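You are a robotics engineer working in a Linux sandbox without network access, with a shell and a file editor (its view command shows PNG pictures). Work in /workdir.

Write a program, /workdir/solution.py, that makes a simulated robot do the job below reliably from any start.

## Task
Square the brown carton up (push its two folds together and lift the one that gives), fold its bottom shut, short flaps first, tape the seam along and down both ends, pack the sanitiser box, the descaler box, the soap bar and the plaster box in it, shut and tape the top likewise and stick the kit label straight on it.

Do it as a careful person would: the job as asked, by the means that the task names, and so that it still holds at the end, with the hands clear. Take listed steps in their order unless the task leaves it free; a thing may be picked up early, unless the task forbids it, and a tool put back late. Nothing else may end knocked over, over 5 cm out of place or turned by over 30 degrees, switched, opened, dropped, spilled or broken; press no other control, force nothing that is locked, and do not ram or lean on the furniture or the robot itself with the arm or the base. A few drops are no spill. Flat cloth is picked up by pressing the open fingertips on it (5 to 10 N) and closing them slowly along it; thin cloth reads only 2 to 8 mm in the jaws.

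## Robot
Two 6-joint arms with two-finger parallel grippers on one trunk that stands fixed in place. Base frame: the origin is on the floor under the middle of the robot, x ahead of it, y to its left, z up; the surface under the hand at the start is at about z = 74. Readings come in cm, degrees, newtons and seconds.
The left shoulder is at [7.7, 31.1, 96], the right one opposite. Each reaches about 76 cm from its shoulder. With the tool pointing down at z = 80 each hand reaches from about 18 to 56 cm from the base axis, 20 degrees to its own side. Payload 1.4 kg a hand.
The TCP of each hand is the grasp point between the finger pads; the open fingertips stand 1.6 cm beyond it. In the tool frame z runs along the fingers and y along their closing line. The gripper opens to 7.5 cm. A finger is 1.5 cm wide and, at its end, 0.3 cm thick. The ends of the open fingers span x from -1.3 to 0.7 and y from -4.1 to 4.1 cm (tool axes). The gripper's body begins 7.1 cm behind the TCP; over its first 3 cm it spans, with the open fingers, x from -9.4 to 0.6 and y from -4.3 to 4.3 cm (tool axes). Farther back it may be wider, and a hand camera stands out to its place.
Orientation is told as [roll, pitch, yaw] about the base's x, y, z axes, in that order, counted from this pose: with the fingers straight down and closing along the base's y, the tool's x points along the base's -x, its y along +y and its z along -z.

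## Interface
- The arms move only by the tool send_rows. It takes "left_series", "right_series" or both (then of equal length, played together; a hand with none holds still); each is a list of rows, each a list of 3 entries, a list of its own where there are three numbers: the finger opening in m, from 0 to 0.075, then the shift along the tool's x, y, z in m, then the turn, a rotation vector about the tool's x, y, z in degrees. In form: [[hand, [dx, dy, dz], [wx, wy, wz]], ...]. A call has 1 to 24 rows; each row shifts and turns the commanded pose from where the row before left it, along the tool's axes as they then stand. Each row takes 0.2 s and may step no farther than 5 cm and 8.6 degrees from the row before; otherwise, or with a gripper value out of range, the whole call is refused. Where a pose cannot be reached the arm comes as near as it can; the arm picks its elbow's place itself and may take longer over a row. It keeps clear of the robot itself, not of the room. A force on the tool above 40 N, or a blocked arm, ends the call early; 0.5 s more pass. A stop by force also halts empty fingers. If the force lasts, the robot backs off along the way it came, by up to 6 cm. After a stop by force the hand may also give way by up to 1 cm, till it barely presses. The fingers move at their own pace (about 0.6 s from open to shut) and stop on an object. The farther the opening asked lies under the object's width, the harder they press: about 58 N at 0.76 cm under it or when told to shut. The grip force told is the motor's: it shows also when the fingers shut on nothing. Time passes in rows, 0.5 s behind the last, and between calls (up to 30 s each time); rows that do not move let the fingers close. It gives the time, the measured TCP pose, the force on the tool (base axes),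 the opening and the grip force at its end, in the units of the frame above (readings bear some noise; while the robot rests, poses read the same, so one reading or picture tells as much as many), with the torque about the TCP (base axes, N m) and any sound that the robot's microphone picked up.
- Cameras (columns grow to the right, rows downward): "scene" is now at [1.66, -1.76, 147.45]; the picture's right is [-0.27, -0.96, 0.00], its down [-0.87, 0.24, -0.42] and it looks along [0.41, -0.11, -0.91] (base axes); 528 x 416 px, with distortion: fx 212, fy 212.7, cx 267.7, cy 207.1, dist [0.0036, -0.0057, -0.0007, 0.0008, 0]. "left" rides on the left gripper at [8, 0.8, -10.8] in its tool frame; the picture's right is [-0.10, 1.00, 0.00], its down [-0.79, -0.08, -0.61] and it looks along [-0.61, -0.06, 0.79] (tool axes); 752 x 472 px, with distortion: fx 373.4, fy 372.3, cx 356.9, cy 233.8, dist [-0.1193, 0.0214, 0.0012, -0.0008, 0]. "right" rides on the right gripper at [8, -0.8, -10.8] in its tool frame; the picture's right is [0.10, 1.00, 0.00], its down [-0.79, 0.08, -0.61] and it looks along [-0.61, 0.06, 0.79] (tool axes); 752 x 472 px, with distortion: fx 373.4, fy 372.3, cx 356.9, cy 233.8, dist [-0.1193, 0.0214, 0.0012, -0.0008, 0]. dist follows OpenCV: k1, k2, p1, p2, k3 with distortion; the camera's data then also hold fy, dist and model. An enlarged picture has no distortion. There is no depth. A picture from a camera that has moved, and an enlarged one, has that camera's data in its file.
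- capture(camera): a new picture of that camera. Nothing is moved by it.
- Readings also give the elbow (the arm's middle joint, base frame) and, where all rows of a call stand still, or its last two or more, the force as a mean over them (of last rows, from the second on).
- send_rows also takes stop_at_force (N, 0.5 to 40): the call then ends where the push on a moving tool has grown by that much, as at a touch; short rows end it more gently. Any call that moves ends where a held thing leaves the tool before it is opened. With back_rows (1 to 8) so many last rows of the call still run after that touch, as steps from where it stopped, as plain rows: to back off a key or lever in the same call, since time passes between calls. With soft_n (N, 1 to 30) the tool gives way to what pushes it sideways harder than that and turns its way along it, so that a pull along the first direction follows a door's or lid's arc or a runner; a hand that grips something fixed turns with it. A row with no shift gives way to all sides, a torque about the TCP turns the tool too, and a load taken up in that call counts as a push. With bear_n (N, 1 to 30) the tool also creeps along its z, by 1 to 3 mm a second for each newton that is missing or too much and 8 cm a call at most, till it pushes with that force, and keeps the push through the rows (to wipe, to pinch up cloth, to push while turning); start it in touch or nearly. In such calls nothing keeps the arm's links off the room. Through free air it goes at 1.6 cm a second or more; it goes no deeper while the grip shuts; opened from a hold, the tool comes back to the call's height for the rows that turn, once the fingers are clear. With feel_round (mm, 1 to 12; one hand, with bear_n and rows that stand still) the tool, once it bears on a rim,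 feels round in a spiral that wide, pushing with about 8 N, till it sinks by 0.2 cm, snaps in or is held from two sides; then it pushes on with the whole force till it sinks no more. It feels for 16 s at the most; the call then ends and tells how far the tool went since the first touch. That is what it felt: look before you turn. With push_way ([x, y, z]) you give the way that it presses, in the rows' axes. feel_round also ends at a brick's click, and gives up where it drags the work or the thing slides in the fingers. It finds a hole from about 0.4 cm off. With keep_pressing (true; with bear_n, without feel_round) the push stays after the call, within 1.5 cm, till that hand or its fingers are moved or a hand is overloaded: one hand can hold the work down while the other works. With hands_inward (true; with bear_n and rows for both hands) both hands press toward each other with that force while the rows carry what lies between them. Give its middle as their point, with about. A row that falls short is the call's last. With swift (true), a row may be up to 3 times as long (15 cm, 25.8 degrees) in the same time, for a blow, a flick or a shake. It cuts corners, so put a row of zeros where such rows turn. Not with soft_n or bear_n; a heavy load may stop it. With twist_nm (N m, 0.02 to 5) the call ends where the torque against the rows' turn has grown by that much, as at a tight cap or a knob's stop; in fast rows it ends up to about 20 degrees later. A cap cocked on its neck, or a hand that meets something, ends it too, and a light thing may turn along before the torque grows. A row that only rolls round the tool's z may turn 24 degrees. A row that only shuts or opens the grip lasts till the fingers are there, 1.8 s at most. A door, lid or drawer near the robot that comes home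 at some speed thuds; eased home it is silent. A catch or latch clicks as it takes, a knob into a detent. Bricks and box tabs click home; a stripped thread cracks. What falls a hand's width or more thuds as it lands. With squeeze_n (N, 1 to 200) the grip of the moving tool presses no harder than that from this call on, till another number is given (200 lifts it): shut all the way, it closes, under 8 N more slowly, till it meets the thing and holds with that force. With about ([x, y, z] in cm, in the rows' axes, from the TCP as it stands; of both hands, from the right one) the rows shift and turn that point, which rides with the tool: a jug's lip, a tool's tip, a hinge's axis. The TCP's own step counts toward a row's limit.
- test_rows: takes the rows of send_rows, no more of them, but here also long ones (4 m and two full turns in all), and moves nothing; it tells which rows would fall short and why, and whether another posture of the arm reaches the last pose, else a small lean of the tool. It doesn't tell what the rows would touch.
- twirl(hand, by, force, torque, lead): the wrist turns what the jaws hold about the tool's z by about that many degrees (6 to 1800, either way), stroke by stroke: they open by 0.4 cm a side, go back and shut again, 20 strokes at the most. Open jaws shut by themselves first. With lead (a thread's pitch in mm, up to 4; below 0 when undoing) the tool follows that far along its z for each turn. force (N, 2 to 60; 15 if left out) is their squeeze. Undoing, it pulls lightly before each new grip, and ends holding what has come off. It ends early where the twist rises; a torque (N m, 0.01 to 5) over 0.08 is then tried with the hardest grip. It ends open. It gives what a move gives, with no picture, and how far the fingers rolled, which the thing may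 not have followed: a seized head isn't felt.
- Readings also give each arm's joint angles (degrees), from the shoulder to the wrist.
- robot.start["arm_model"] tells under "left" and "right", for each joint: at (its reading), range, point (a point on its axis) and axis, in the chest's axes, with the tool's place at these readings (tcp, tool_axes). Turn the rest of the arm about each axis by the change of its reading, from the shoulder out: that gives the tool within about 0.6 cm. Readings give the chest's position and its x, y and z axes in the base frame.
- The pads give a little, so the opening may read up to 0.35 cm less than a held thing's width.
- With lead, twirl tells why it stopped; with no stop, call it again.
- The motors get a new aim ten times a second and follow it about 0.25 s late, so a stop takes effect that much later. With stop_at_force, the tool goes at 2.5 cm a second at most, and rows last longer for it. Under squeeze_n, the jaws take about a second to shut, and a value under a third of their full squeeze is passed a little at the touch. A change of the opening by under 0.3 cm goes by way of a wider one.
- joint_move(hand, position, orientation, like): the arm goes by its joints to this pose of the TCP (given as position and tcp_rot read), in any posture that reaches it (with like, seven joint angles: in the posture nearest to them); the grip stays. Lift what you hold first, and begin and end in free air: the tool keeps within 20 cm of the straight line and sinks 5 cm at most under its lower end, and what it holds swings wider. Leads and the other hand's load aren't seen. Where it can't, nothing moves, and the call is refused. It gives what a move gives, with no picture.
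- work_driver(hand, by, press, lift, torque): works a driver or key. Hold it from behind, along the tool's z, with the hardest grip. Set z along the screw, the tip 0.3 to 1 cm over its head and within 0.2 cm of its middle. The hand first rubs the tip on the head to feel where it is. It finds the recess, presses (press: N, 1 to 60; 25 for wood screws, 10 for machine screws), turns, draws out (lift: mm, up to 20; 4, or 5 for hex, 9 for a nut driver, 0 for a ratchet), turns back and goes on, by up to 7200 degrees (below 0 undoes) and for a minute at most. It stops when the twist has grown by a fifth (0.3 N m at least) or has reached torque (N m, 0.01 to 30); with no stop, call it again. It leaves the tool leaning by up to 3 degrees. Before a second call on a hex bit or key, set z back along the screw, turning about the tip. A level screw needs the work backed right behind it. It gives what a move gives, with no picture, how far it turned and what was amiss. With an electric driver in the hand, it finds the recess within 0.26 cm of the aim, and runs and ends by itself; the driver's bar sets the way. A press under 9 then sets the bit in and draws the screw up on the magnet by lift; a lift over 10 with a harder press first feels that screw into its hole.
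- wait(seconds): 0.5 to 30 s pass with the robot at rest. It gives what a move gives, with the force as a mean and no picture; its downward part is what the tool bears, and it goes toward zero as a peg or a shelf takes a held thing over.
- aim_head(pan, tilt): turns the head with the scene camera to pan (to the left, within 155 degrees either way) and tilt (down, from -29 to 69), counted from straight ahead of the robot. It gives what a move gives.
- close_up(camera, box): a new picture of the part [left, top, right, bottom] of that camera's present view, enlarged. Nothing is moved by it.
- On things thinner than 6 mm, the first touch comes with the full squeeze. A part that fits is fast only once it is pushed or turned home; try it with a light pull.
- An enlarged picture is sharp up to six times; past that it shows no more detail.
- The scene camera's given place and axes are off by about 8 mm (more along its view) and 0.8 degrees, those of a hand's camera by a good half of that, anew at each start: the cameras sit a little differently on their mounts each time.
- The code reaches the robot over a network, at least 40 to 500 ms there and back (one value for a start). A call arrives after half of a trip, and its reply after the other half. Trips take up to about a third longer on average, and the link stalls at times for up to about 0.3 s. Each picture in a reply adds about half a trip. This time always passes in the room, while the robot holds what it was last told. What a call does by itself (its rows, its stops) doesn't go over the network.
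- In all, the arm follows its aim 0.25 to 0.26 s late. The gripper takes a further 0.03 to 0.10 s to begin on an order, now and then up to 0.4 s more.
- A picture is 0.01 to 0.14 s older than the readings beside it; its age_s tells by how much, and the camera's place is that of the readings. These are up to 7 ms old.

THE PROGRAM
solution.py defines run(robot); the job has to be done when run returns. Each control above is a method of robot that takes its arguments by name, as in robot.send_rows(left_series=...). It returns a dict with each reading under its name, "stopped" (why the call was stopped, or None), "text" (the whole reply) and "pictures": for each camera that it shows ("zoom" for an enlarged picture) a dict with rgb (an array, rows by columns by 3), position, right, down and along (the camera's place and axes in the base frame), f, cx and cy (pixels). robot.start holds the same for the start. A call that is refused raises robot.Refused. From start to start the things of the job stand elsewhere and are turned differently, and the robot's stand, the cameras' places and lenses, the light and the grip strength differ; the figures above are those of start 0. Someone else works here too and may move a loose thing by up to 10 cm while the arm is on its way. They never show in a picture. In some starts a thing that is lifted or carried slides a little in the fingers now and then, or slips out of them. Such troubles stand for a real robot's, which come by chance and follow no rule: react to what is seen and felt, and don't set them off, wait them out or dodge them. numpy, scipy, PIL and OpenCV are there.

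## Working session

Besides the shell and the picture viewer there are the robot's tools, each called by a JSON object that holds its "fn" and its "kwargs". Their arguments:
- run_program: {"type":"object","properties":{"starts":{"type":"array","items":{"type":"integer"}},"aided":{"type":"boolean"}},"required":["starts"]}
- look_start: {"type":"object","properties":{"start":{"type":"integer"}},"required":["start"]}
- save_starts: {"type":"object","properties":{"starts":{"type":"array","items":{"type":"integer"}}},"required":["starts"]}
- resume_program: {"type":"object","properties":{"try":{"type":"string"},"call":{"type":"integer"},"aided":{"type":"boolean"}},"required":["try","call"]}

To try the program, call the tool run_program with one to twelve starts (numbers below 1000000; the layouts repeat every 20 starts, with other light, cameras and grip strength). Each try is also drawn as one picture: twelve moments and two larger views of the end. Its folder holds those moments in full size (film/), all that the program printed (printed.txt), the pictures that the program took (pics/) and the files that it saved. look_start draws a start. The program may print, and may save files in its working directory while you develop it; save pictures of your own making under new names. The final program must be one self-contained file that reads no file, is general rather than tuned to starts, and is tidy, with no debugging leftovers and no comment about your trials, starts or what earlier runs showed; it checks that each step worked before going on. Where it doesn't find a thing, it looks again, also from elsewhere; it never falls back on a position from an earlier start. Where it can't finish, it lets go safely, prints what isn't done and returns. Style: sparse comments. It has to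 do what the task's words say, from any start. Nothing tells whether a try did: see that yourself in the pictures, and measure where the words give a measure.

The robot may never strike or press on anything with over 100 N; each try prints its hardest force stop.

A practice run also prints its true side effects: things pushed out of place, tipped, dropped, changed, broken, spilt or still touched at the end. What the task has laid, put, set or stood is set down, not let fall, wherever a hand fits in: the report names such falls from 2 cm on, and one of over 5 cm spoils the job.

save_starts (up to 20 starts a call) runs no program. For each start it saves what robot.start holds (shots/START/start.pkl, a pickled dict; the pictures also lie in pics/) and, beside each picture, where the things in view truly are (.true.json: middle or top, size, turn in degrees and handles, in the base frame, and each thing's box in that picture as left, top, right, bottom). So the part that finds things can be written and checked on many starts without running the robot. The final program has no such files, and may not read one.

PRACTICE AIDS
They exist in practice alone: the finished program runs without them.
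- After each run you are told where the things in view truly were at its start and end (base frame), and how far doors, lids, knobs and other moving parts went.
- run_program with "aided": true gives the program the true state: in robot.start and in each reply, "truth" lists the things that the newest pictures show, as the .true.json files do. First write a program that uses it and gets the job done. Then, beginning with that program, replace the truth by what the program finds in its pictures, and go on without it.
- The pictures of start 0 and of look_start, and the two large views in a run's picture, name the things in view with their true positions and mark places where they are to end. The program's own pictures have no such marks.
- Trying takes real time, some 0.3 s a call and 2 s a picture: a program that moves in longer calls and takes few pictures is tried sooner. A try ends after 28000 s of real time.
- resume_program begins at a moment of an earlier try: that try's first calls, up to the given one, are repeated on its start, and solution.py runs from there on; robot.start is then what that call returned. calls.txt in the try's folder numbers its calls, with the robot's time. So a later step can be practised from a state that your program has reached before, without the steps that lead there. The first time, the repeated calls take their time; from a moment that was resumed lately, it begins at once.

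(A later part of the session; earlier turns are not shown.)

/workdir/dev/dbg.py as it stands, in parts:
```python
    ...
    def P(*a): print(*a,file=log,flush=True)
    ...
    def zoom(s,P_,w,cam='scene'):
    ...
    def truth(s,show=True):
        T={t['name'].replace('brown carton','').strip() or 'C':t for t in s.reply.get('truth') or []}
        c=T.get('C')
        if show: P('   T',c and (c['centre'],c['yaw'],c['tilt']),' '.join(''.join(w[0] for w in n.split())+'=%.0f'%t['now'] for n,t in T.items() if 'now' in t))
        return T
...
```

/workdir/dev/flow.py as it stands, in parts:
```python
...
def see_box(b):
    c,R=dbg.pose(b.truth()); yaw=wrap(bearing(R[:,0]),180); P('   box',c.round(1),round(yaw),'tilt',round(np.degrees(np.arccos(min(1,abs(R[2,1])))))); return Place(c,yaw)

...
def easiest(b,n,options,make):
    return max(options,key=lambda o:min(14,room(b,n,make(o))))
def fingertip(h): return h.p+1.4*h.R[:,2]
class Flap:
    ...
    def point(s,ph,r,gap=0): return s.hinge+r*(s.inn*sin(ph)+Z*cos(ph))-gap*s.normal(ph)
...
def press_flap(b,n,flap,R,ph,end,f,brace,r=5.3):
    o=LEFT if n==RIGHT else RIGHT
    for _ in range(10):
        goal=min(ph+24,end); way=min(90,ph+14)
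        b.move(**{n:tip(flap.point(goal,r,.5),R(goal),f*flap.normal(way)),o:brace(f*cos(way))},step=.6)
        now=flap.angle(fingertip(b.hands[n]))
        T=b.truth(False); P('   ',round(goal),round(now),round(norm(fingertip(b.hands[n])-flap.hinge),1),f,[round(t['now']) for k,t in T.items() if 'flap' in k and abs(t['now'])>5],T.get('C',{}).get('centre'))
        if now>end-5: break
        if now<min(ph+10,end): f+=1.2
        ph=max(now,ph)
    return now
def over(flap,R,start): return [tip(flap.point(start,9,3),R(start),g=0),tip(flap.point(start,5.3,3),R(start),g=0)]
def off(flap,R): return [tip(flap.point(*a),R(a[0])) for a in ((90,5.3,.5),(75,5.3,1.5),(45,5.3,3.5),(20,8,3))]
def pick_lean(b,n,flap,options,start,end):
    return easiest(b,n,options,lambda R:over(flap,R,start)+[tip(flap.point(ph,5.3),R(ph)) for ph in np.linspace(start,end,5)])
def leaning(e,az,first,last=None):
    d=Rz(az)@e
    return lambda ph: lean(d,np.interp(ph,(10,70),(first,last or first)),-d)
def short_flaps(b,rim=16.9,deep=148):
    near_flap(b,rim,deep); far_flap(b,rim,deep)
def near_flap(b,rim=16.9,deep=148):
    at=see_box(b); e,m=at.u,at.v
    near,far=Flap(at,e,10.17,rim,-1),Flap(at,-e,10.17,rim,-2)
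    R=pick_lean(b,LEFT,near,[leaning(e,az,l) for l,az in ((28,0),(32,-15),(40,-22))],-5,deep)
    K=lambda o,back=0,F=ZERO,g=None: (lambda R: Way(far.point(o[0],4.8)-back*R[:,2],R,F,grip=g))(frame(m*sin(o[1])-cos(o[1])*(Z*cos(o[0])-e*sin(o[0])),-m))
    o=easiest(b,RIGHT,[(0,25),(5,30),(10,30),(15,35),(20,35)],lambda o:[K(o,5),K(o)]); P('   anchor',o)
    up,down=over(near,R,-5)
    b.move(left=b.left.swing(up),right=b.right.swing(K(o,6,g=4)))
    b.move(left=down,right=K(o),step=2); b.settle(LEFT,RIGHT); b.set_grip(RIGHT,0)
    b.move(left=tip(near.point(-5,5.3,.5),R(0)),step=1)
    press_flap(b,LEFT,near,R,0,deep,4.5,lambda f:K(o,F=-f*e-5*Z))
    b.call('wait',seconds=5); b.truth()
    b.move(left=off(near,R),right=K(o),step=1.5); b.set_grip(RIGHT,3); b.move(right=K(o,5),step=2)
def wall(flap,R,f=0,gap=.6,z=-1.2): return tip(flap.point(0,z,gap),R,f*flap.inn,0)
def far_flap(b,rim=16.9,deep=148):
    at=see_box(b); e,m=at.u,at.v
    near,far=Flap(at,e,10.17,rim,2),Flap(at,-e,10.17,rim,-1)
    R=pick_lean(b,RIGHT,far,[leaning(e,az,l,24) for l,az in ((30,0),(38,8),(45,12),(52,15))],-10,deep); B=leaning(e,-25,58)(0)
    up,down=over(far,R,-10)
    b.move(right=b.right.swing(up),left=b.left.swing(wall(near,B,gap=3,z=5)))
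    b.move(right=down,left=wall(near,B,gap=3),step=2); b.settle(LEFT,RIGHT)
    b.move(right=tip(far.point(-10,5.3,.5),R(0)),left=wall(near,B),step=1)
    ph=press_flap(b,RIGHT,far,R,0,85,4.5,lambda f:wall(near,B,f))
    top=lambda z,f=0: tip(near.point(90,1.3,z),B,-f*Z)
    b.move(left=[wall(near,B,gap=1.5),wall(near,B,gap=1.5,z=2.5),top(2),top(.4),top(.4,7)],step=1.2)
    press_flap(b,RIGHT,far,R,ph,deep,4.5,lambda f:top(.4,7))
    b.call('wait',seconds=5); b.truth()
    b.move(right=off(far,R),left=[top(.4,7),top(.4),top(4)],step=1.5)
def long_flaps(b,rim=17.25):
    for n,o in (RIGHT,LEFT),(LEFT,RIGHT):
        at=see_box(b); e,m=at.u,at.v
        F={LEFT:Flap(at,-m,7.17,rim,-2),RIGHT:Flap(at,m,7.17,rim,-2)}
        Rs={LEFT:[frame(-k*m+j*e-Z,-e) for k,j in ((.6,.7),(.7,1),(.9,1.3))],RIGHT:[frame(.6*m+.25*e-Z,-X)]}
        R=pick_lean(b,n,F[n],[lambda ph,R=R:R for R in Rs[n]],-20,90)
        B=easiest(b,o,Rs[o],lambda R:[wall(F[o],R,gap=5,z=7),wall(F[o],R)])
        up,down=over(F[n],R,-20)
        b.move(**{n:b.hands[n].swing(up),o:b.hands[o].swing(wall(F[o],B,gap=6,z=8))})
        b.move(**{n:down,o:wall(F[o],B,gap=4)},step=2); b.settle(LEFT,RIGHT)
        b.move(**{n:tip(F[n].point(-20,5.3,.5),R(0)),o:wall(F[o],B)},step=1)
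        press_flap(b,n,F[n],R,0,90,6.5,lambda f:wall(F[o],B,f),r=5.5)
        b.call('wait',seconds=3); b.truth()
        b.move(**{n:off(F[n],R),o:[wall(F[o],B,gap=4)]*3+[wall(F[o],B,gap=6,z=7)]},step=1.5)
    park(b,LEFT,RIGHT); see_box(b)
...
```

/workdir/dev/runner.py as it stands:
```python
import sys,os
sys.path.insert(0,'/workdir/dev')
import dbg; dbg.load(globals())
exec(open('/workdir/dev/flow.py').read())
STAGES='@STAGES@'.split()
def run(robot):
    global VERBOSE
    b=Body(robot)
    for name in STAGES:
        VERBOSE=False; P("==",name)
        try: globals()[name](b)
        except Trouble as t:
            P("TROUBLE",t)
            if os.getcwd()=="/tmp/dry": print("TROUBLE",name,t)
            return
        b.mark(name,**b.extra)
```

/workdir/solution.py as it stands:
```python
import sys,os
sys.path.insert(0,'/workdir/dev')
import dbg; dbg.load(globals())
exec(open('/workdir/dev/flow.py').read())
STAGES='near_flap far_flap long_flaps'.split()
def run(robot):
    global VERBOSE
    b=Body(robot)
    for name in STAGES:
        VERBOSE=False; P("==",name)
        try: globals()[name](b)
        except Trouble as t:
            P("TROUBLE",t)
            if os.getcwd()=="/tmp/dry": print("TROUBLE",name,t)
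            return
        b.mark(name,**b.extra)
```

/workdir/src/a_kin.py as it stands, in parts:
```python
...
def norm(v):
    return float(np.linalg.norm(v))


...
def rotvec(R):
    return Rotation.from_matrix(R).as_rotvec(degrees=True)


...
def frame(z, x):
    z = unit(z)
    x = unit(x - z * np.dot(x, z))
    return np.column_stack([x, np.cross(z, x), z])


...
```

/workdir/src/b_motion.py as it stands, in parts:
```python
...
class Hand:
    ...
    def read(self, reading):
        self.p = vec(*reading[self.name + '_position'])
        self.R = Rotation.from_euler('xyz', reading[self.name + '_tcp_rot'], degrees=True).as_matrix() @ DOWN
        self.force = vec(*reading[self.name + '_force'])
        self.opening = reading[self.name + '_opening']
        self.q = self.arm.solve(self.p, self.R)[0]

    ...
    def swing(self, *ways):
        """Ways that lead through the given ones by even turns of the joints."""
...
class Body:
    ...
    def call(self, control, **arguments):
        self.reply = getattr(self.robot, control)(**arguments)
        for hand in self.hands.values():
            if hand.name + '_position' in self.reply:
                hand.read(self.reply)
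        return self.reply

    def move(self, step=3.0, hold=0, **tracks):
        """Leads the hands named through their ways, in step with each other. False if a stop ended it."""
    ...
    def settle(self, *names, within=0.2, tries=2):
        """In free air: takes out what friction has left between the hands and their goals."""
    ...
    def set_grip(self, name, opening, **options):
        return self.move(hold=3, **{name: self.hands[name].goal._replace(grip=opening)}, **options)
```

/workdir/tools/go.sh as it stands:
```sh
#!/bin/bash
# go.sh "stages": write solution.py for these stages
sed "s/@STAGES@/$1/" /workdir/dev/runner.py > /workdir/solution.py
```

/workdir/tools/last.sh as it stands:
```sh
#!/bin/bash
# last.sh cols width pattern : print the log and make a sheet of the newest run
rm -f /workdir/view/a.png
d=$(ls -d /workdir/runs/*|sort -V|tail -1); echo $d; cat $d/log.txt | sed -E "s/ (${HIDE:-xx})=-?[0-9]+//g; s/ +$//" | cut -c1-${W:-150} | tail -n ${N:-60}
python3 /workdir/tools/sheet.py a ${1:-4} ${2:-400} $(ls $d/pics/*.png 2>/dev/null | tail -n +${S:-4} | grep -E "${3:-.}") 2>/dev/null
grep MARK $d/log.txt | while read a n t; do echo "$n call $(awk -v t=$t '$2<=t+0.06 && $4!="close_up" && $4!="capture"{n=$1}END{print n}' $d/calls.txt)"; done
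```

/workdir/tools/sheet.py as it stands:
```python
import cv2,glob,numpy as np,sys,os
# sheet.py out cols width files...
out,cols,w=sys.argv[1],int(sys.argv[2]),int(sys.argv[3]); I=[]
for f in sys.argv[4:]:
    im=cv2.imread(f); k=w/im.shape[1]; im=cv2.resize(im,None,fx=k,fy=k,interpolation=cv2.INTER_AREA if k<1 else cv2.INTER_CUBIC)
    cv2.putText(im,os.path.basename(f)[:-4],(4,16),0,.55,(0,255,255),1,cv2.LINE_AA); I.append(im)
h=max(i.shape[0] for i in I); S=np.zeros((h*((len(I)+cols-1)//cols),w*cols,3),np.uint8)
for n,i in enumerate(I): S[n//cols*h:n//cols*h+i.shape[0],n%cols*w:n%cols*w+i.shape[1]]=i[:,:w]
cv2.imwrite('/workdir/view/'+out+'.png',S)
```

```bash
cd /workdir; HIDE="bw|.tf|rw" tools/last.sh
```

```text
/workdir/runs/068_start2
resumed /workdir/runs/065_start2/states.pkl
== near_flap
   T ([39.8, -23.6, 86.1], -24.0, 90) fbf=0 rbf=-1 lbf=0 lw=86 bbf=-23
   box [ 43.  -17.2  86.1] -25 tilt 0
   anchor (5, 30)
    24 22 4.9 4.5 [16, 6, -23] [40.3, -24.1, 86.2]
    46 46 4.7 4.5 [40, 6, -23] [40.2, -24.0, 86.2]
    70 70 4.6 4.5 [67, 6, -23] [40.2, -24.0, 86.1]
    94 98 5.3 4.5 [102, 6, -23] [40.2, -24.1, 86.1]
    122 131 5.8 4.5 [136, 6, -23] [40.2, -24.1, 86.1]
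    148 129 6.0 4.5 [134, 6, -23] [40.2, -24.1, 86.1]
    148 129 6.0 5.7 [133, 6, -23] [40.2, -24.1, 86.1]
    148 130 6.0 6.9 [133, 5, -23] [40.2, -24.0, 86.1]
    148 131 6.0 8.1 [133, 5, -23] [40.2, -24.0, 86.1]
    148 131 6.0 9.299999999999999 [133, 5, -23] [40.2, -24.0, 86.1]
   T ([40.2, -24.0, 86.1], -22.0, 90) lbf=133 rbf=5 lw=87 fbf=-1 bbf=-23
MARK near_flap 122.9
== far_flap
   T ([40.0, -23.8, 86.1], -22.0, 90) rbf=1 lbf=79 fbf=-1 lw=88 bbf=-23
   box [ 42.9 -17.2  86.1] -23 tilt 0
    24 33 5.1 4.5 [33, 79, -23] [39.1, -24.0, 86.3]
    57 59 5.4 4.5 [58, 79, -23] [39.1, -23.9, 86.1]
    83 89 5.8 4.5 [88, 79, -23] [39.1, -23.9, 86.1]
    113 117 6.0 4.5 [115, 113, -23] [39.0, -23.9, 86.1]
    141 139 6.8 4.5 [141, 114, -23] [39.0, -23.8, 86.1]
    148 145 7.1 4.5 [148, 114, -23] [39.0, -23.8, 86.1]
   T ([39.0, -23.8, 86.1], -25.0, 90) rbf=148 lbf=116 lw=87 fbf=-1 bbf=-23
MARK far_flap 153.4
== long_flaps
   T ([38.9, -23.8, 86.1], -26.0, 90) lbf=79 lw=87 rbf=88 bbf=-23 fbf=-1
   box [ 42.3 -17.4  86.1] -27 tilt 0
    24 21 5.1 6.5 [19, -7, 80, 88] [40.4, -24.6, 86.4]
    45 42 4.8 6.5 [39, -8, 82, 88] [41.0, -24.7, 86.1]
    66 69 4.6 6.5 [68, -8, 87, 89] [41.0, -24.7, 86.1]
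    90 92 4.6 6.5 [90, -8, 90, 90] [41.0, -24.6, 86.1]
   T ([41.0, -24.5, 86.1], -20.0, 90) fbf=90 bbf=-8 lbf=90 rbf=90 lw=93
   T ([41.2, -23.4, 86.1], -21.0, 90) bbf=-16 fbf=51 lbf=85 rbf=89 lw=92
   box [ 43.5 -16.6  86.1] -20 tilt 0
    24 27 5.8 6.5 [26, 49, 86, 88] [41.4, -23.4, 86.1]
    51 53 5.2 6.5 [54, 49, 87, 88] [41.3, -23.5, 86.1]
    77 87 4.8 6.5 [88, 49, 90, 90] [41.3, -23.5, 86.1]
   T ([41.4, -23.5, 86.1], -18.0, 90) bbf=90 fbf=49 lbf=90 rbf=90 lw=90
   T ([41.3, -24.4, 86.1], -16.0, 90) fbf=49 lbf=88 rbf=88 lw=88 bbf=50
   box [ 43.5 -17.6  86.1] -17 tilt 0
MARK long_flaps 195.6
near_flap call 55
far_flap call 69
long_flaps call 91
```

```bash
cd /workdir; python3 - <<'E'
s=open('dev/flow.py').read()
s=s.replace("near,far=Flap(at,e,10.17,rim,-1),Flap(at,-e,10.17,rim,-2)","near,far=Flap(at,e,10.17,rim,0),Flap(at,-e,10.17,rim,-2)")
s=s.replace("    b.call('wait',seconds=5); b.truth()\n    b.move(left=off(near,R)","    b.call('wait',seconds=5); b.truth(); b.zoom(at(-4,0,22),60); b.call('capture',camera='left'); P(at.R.T@b.left.force,at.R.T@(fingertip(b.left)-at.o),rotvec(b.left.R@b.left.goal.R.T))\n    b.move(left=off(near,R)")
open('dev/flow.py','w').write(s)
E
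tools/go.sh "near_flap"
```

```text
(no output)
```

{"fn": "resume_program", "kwargs": {"try": "065_start2", "call": 35, "aided": true}}

```text
start 2: the program ran to its end; ended at 124 s after 23 calls; force stops 0; side effects: none; picture: runs/069_start2/film.png
truly, at the start (base frame, cm): brown carton middle [46.9, -7.4, 74.2], turned -81.0 degrees; sanitiser box middle [36.3, 16.4, 76.6], turned 75.0 degrees; brown carton inside top [42.5, -8.2, 81.3], turned -81.0 degrees; descaler box middle [38.9, 28.1, 76.3], turned 80.0 degrees; soap bar middle [44.5, 14.5, 76.1], turned 75.0 degrees; plaster box middle [47.1, 26.3, 76.2], turned 80.0 degrees; kit label middle [57.5, 16.2, 81.5], turned -77.0 degrees; brown carton left bottom flap middle [38.2, -5.8, 74.8], turned to 0.0 degrees (shut 90.0, open 0.0); brown carton front bottom flap middle [38.4, -8.9, 74.2], turned to 0.0 degrees (shut 90.0, open 0.0); brown carton left wall middle [46.4, -4.5, 74.8], turned to 2.0 degrees (shut 90.0, open 0.0); brown carton back bottom flap middle [40.7, -22.7, 75.1], turned to 0.0 degrees (shut 90.0, open 0.0); brown carton back wall middle [49.2, -21.2, 75.1], turned to 178.0 degrees (shut 90.0, open 0.0); brown carton left top flap middle [54.5, -3.1, 74.8], turned to 0.0 degrees (shut 90.0, open 0.0); stores board middle [41.7, 21.3, 74.4], turned 77.0 degrees; brown carton front top flap middle [55.4, -6.0, 74.2], turned to 0.0 degrees (shut 90.0, open 0.0); brown carton back top flap middle [57.7, -19.8, 75.1], turned to 0.0 degrees (shut 90.0, open 0.0)
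truly, at the end (base frame, cm): brown carton middle [39.9, -23.7, 86.1], turned -22.0 degrees; sanitiser box middle [36.3, 16.4, 76.6], turned 75.0 degrees; descaler box middle [38.9, 28.1, 76.3], turned 80.0 degrees; soap bar middle [44.5, 14.5, 76.1], turned 75.0 degrees; brown carton right bottom flap middle [52.2, -21.0, 94.4], turned to 0.9 degrees (shut 90.0, open 0.0); brown carton left bottom flap middle [36.6, -14.7, 91.5], turned to 78.9 degrees (shut 90.0, open 0.0); brown carton front bottom flap middle [39.9, -23.7, 94.8], turned to 0.4 degrees (shut 90.0, open 0.0); brown carton left wall middle [33.4, -13.3, 86.1], turned to 87.9 degrees (shut 90.0, open 0.0); brown carton right wall middle [52.3, -21.0, 86.1], turned to 87.9 degrees (shut 90.0, open 0.0); brown carton back bottom flap middle [46.3, -9.3, 94.5], turned to -22.9 degrees (shut 90.0, open 0.0); brown carton back wall middle [45.8, -10.6, 86.1], turned to 92.1 degrees (shut 90.0, open 0.0); brown carton left top flap middle [33.4, -13.3, 77.9], turned to 0.1 degrees (shut 90.0, open 0.0); brown carton right top flap middle [52.3, -21.0, 77.9], turned to 0.6 degrees (shut 90.0, open 0.0); brown carton front top flap middle [39.9, -23.7, 77.5], turned to -0.2 degrees (shut 90.0, open 0.0); brown carton back top flap middle [45.8, -10.6, 77.5], turned to 0.4 degrees (shut 90.0, open 0.0); red tape gun middle [47.4, -44.4, 76.9], turned 8.0 degrees
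truly, parts that move: brown carton left bottom flap turns from 90 (shut) to 0 (open) degrees: 0 at the start, 0 to 133.8 on the way, 78.9 at the end; brown carton front bottom flap turns from 90 (shut) to 0 (open) degrees: 0 at the start, 0 to 0.4 on the way, 0.4 at the end; brown carton left wall turns from 90 (shut) to 0 (open) degrees: 2 at the start, 2 to 88.2 on the way, 87.9 at the end; brown carton back bottom flap turns from 90 (shut) to 0 (open) degrees: 0 at the start, -22.9 to 0 on the way, -22.9 at the end; brown carton back wall turns from 90 (shut) to 0 (open) degrees: 178 at the start, 91.8 to 178 on the way, 92.1 at the end; brown carton left top flap turns from 90 (shut) to 0 (open) degrees: 0 at the start, 0 to 0.1 on the way, 0.1 at the end; brown carton front top flap turns from 90 (shut) to 0 (open) degrees: 0 at the start, -0.2 to 1.3 on the way, -0.2 at the end; brown carton back top flap turns from 90 (shut) to 0 (open) degrees: 0 at the start, -0.1 to 0.4 on the way, 0.4 at the end
```

```bash
cd /workdir; S=1 HIDE="bw|.tf|rw" tools/last.sh 2 620 "zoom|[1-9]._left"
```

```text
/workdir/runs/069_start2
resumed /workdir/runs/065_start2/states.pkl
== near_flap
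   T ([39.8, -23.6, 86.1], -24.0, 90) fbf=0 rbf=-1 lbf=0 lw=86 bbf=-23
   box [ 43.  -17.2  86.1] -25 tilt 0
   anchor (5, 30)
    24 23 4.8 4.5 [18, 6, -23] [40.2, -24.0, 86.2]
    47 48 4.6 4.5 [42, 5, -23] [40.1, -24.0, 86.1]
    72 72 4.6 4.5 [70, 5, -23] [40.1, -24.0, 86.1]
    96 102 5.3 4.5 [105, 5, -23] [40.1, -24.0, 86.1]
    126 130 5.6 4.5 [134, 5, -23] [40.1, -24.0, 86.1]
    148 130 5.9 4.5 [134, 5, -23] [40.1, -24.0, 86.1]
    148 131 5.9 5.7 [134, 5, -23] [40.1, -24.0, 86.1]
    148 131 5.9 6.9 [134, 5, -23] [40.1, -24.0, 86.1]
    148 131 5.9 8.1 [133, 5, -23] [40.1, -24.0, 86.1]
    148 133 5.9 9.299999999999999 [133, 5, -23] [40.1, -24.0, 86.1]
   T ([40.1, -23.9, 86.1], -22.0, 90) lbf=133 rbf=5 lw=87 fbf=0 bbf=-23
[5.21 0.64 7.1 ] [-5.54  0.36 13.3 ] [-2.09 -2.44  1.98]
MARK near_flap 123.5
near_flap call 58
```

View /workdir/view/a.png

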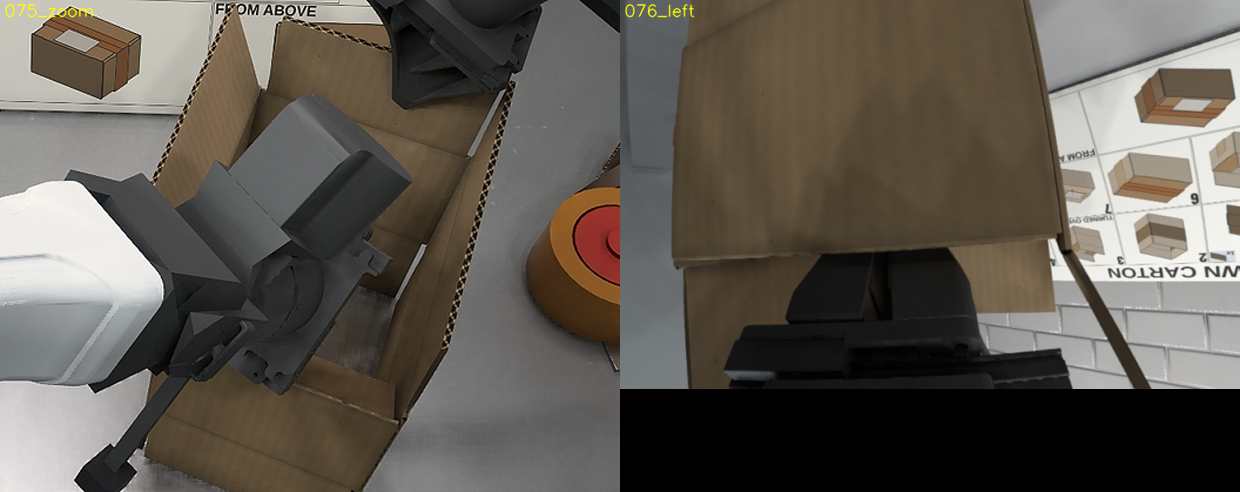

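```bash
cd /workdir
python3 - <<'E'
s=open('dev/flow.py').read()
a=s.index('def short_flaps('); b=s.index('def long_flaps')
s=s[:a]+'''def wall(flap,R,f=0,gap=.6,z=-1.2): return tip(flap.point(0,z,gap),R,f*flap.inn,0)
def clip_on(flap,e,ph,beta,back=0,F=ZERO,g=None,r=4.6):
    R=frame(e*sin(beta)-cos(beta)*(flap.point(ph,1)-flap.hinge),-e); p=flap.point(ph,r)-back*R[:,2]
    return Way(p,R,F,np.cross(flap.hinge-p,F),g)
def short_flaps(b,rim=16.9,deep=148,now=-23):
    at=see_box(b); e,m=at.u,at.v
    side=Flap(at,-m,7.17,rim+.35,0)
    beta=easiest(b,LEFT,(40,50,60),lambda be:[clip_on(side,e,now,be,6),clip_on(side,e,-30,be)]); P('   beta',beta)
    K=lambda ph,**k: clip_on(side,e,ph,beta,**k)
    b.move(left=b.left.swing(K(now,back=7,g=4))); b.move(left=K(now),step=2); b.settle(LEFT); b.set_grip(LEFT,0)
    b.move(left=K(-30,F=-5*Z),step=1); at=see_box(b)
    for flap,options,start in ((Flap(at,e,10.17,rim,-1),[leaning(e,15,15)],-5),
            (Flap(at,-e,10.17,rim,-1),[leaning(e,az,l,24) for l,az in ((30,0),(38,8),(45,12),(52,15))],-10)):
        R=pick_lean(b,RIGHT,flap,options,start,deep); up,down=over(flap,R,start)
        b.move(right=b.right.swing(up)); b.move(right=down,step=2); b.settle(RIGHT)
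        b.move(right=tip(flap.point(start,5.3,.5),R(0)),step=1)
        press_flap(b,RIGHT,flap,R,0,deep,4.5,lambda f:K(-30,F=-f*flap.inn-5*Z))
        b.call('wait',seconds=5); b.truth()
        b.move(right=off(flap,R),step=1.5)
    b.move(left=K(-30)); b.set_grip(LEFT,4); b.move(left=K(-25,back=7),step=2); b.truth()
'''+s[b:]
s=s.replace("T.get('C',{}).get('centre'))","T.get('C',{}).get('centre'),round(T.get('left wall',{}).get('now',0)))").replace("round(norm(fingertip(b.hands[n])-flap.hinge),1),f,","round(norm(fingertip(b.hands[n])-flap.hinge),1),round(f,1),")
open('dev/flow.py','w').write(s)
E
SPOTS="(46,-17),(44,-14),(43,-17),(41,-21),(40,-25),(36,-28)" AZ="-25" python3 tools/reach.py "short_flaps short_flaps(b,9.9)"; grep beta /tmp/dry/log.txt | tr -d '\n'; tools/go.sh "short_flaps long_flaps"; python3 tools/dry.py runs/065*/stand.pkl
```

```text
(46, -17) -25 L17far R15q4    |L22q4 R19q4     
(44, -14) -25 L21q4 R14q4     |L22q4 R15far    
(43, -17) -25 L21q4 R15q4     |L22q4 R19q4     
(41, -21) -25 L21q4 R16far    |L22q4 R19q4     
(40, -25) -25 L13far R16q4    |L22q4 R19q4     
(36, -28) -25 L14far R13q4    |L21q4 R19q4     
   beta 40   beta 40   beta 40   beta 40   beta 40   beta 40   beta 40   beta 40   beta 40   beta 40   beta 40   beta 40dry ok
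```

```bash
cd /workdir; ls; cat solution.py; wc -l src/*.py dev/*.py tools/*
```

```text
dev
pics
runs
shots
solution.py
src
start0
tools
view
import sys,os
sys.path.insert(0,'/workdir/dev')
import dbg; dbg.load(globals())
exec(open('/workdir/dev/flow.py').read())
STAGES='short_flaps long_flaps'.split()
def run(robot):
    global VERBOSE
    b=Body(robot)
    for name in STAGES:
        VERBOSE=False; P("==",name)
        try: globals()[name](b)
        except Trouble as t:
            P("TROUBLE",t)
            if os.getcwd()=="/tmp/dry": print("TROUBLE",name,t)
            return
        b.mark(name,**b.extra)
  140 src/a_kin.py
  143 src/b_motion.py
   70 dev/dbg.py
   52 dev/exp_square.py
   28 dev/exp_stand.py
  225 dev/flow.py
   58 dev/kin.py
   63 dev/lib.py
   16 dev/runner.py
   14 tools/bp.py
   26 tools/dry.py
   12 tools/fit.py
   27 tools/fitlim.py
    3 tools/go.sh
    8 tools/h.py
    6 tools/last.sh
   18 tools/mont.py
   31 tools/plan.py
   22 tools/reach.py
    6 tools/rec.py
   11 tools/s2.py
   15 tools/s3.py
   12 tools/s4.py
   14 tools/s5.py
   29 tools/s6.py
   24 tools/s7.py
   28 tools/s8.py
   20 tools/s9.py
    9 tools/sheet.py
   22 tools/standup.py
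    7 tools/tips.py
 1159 total
```

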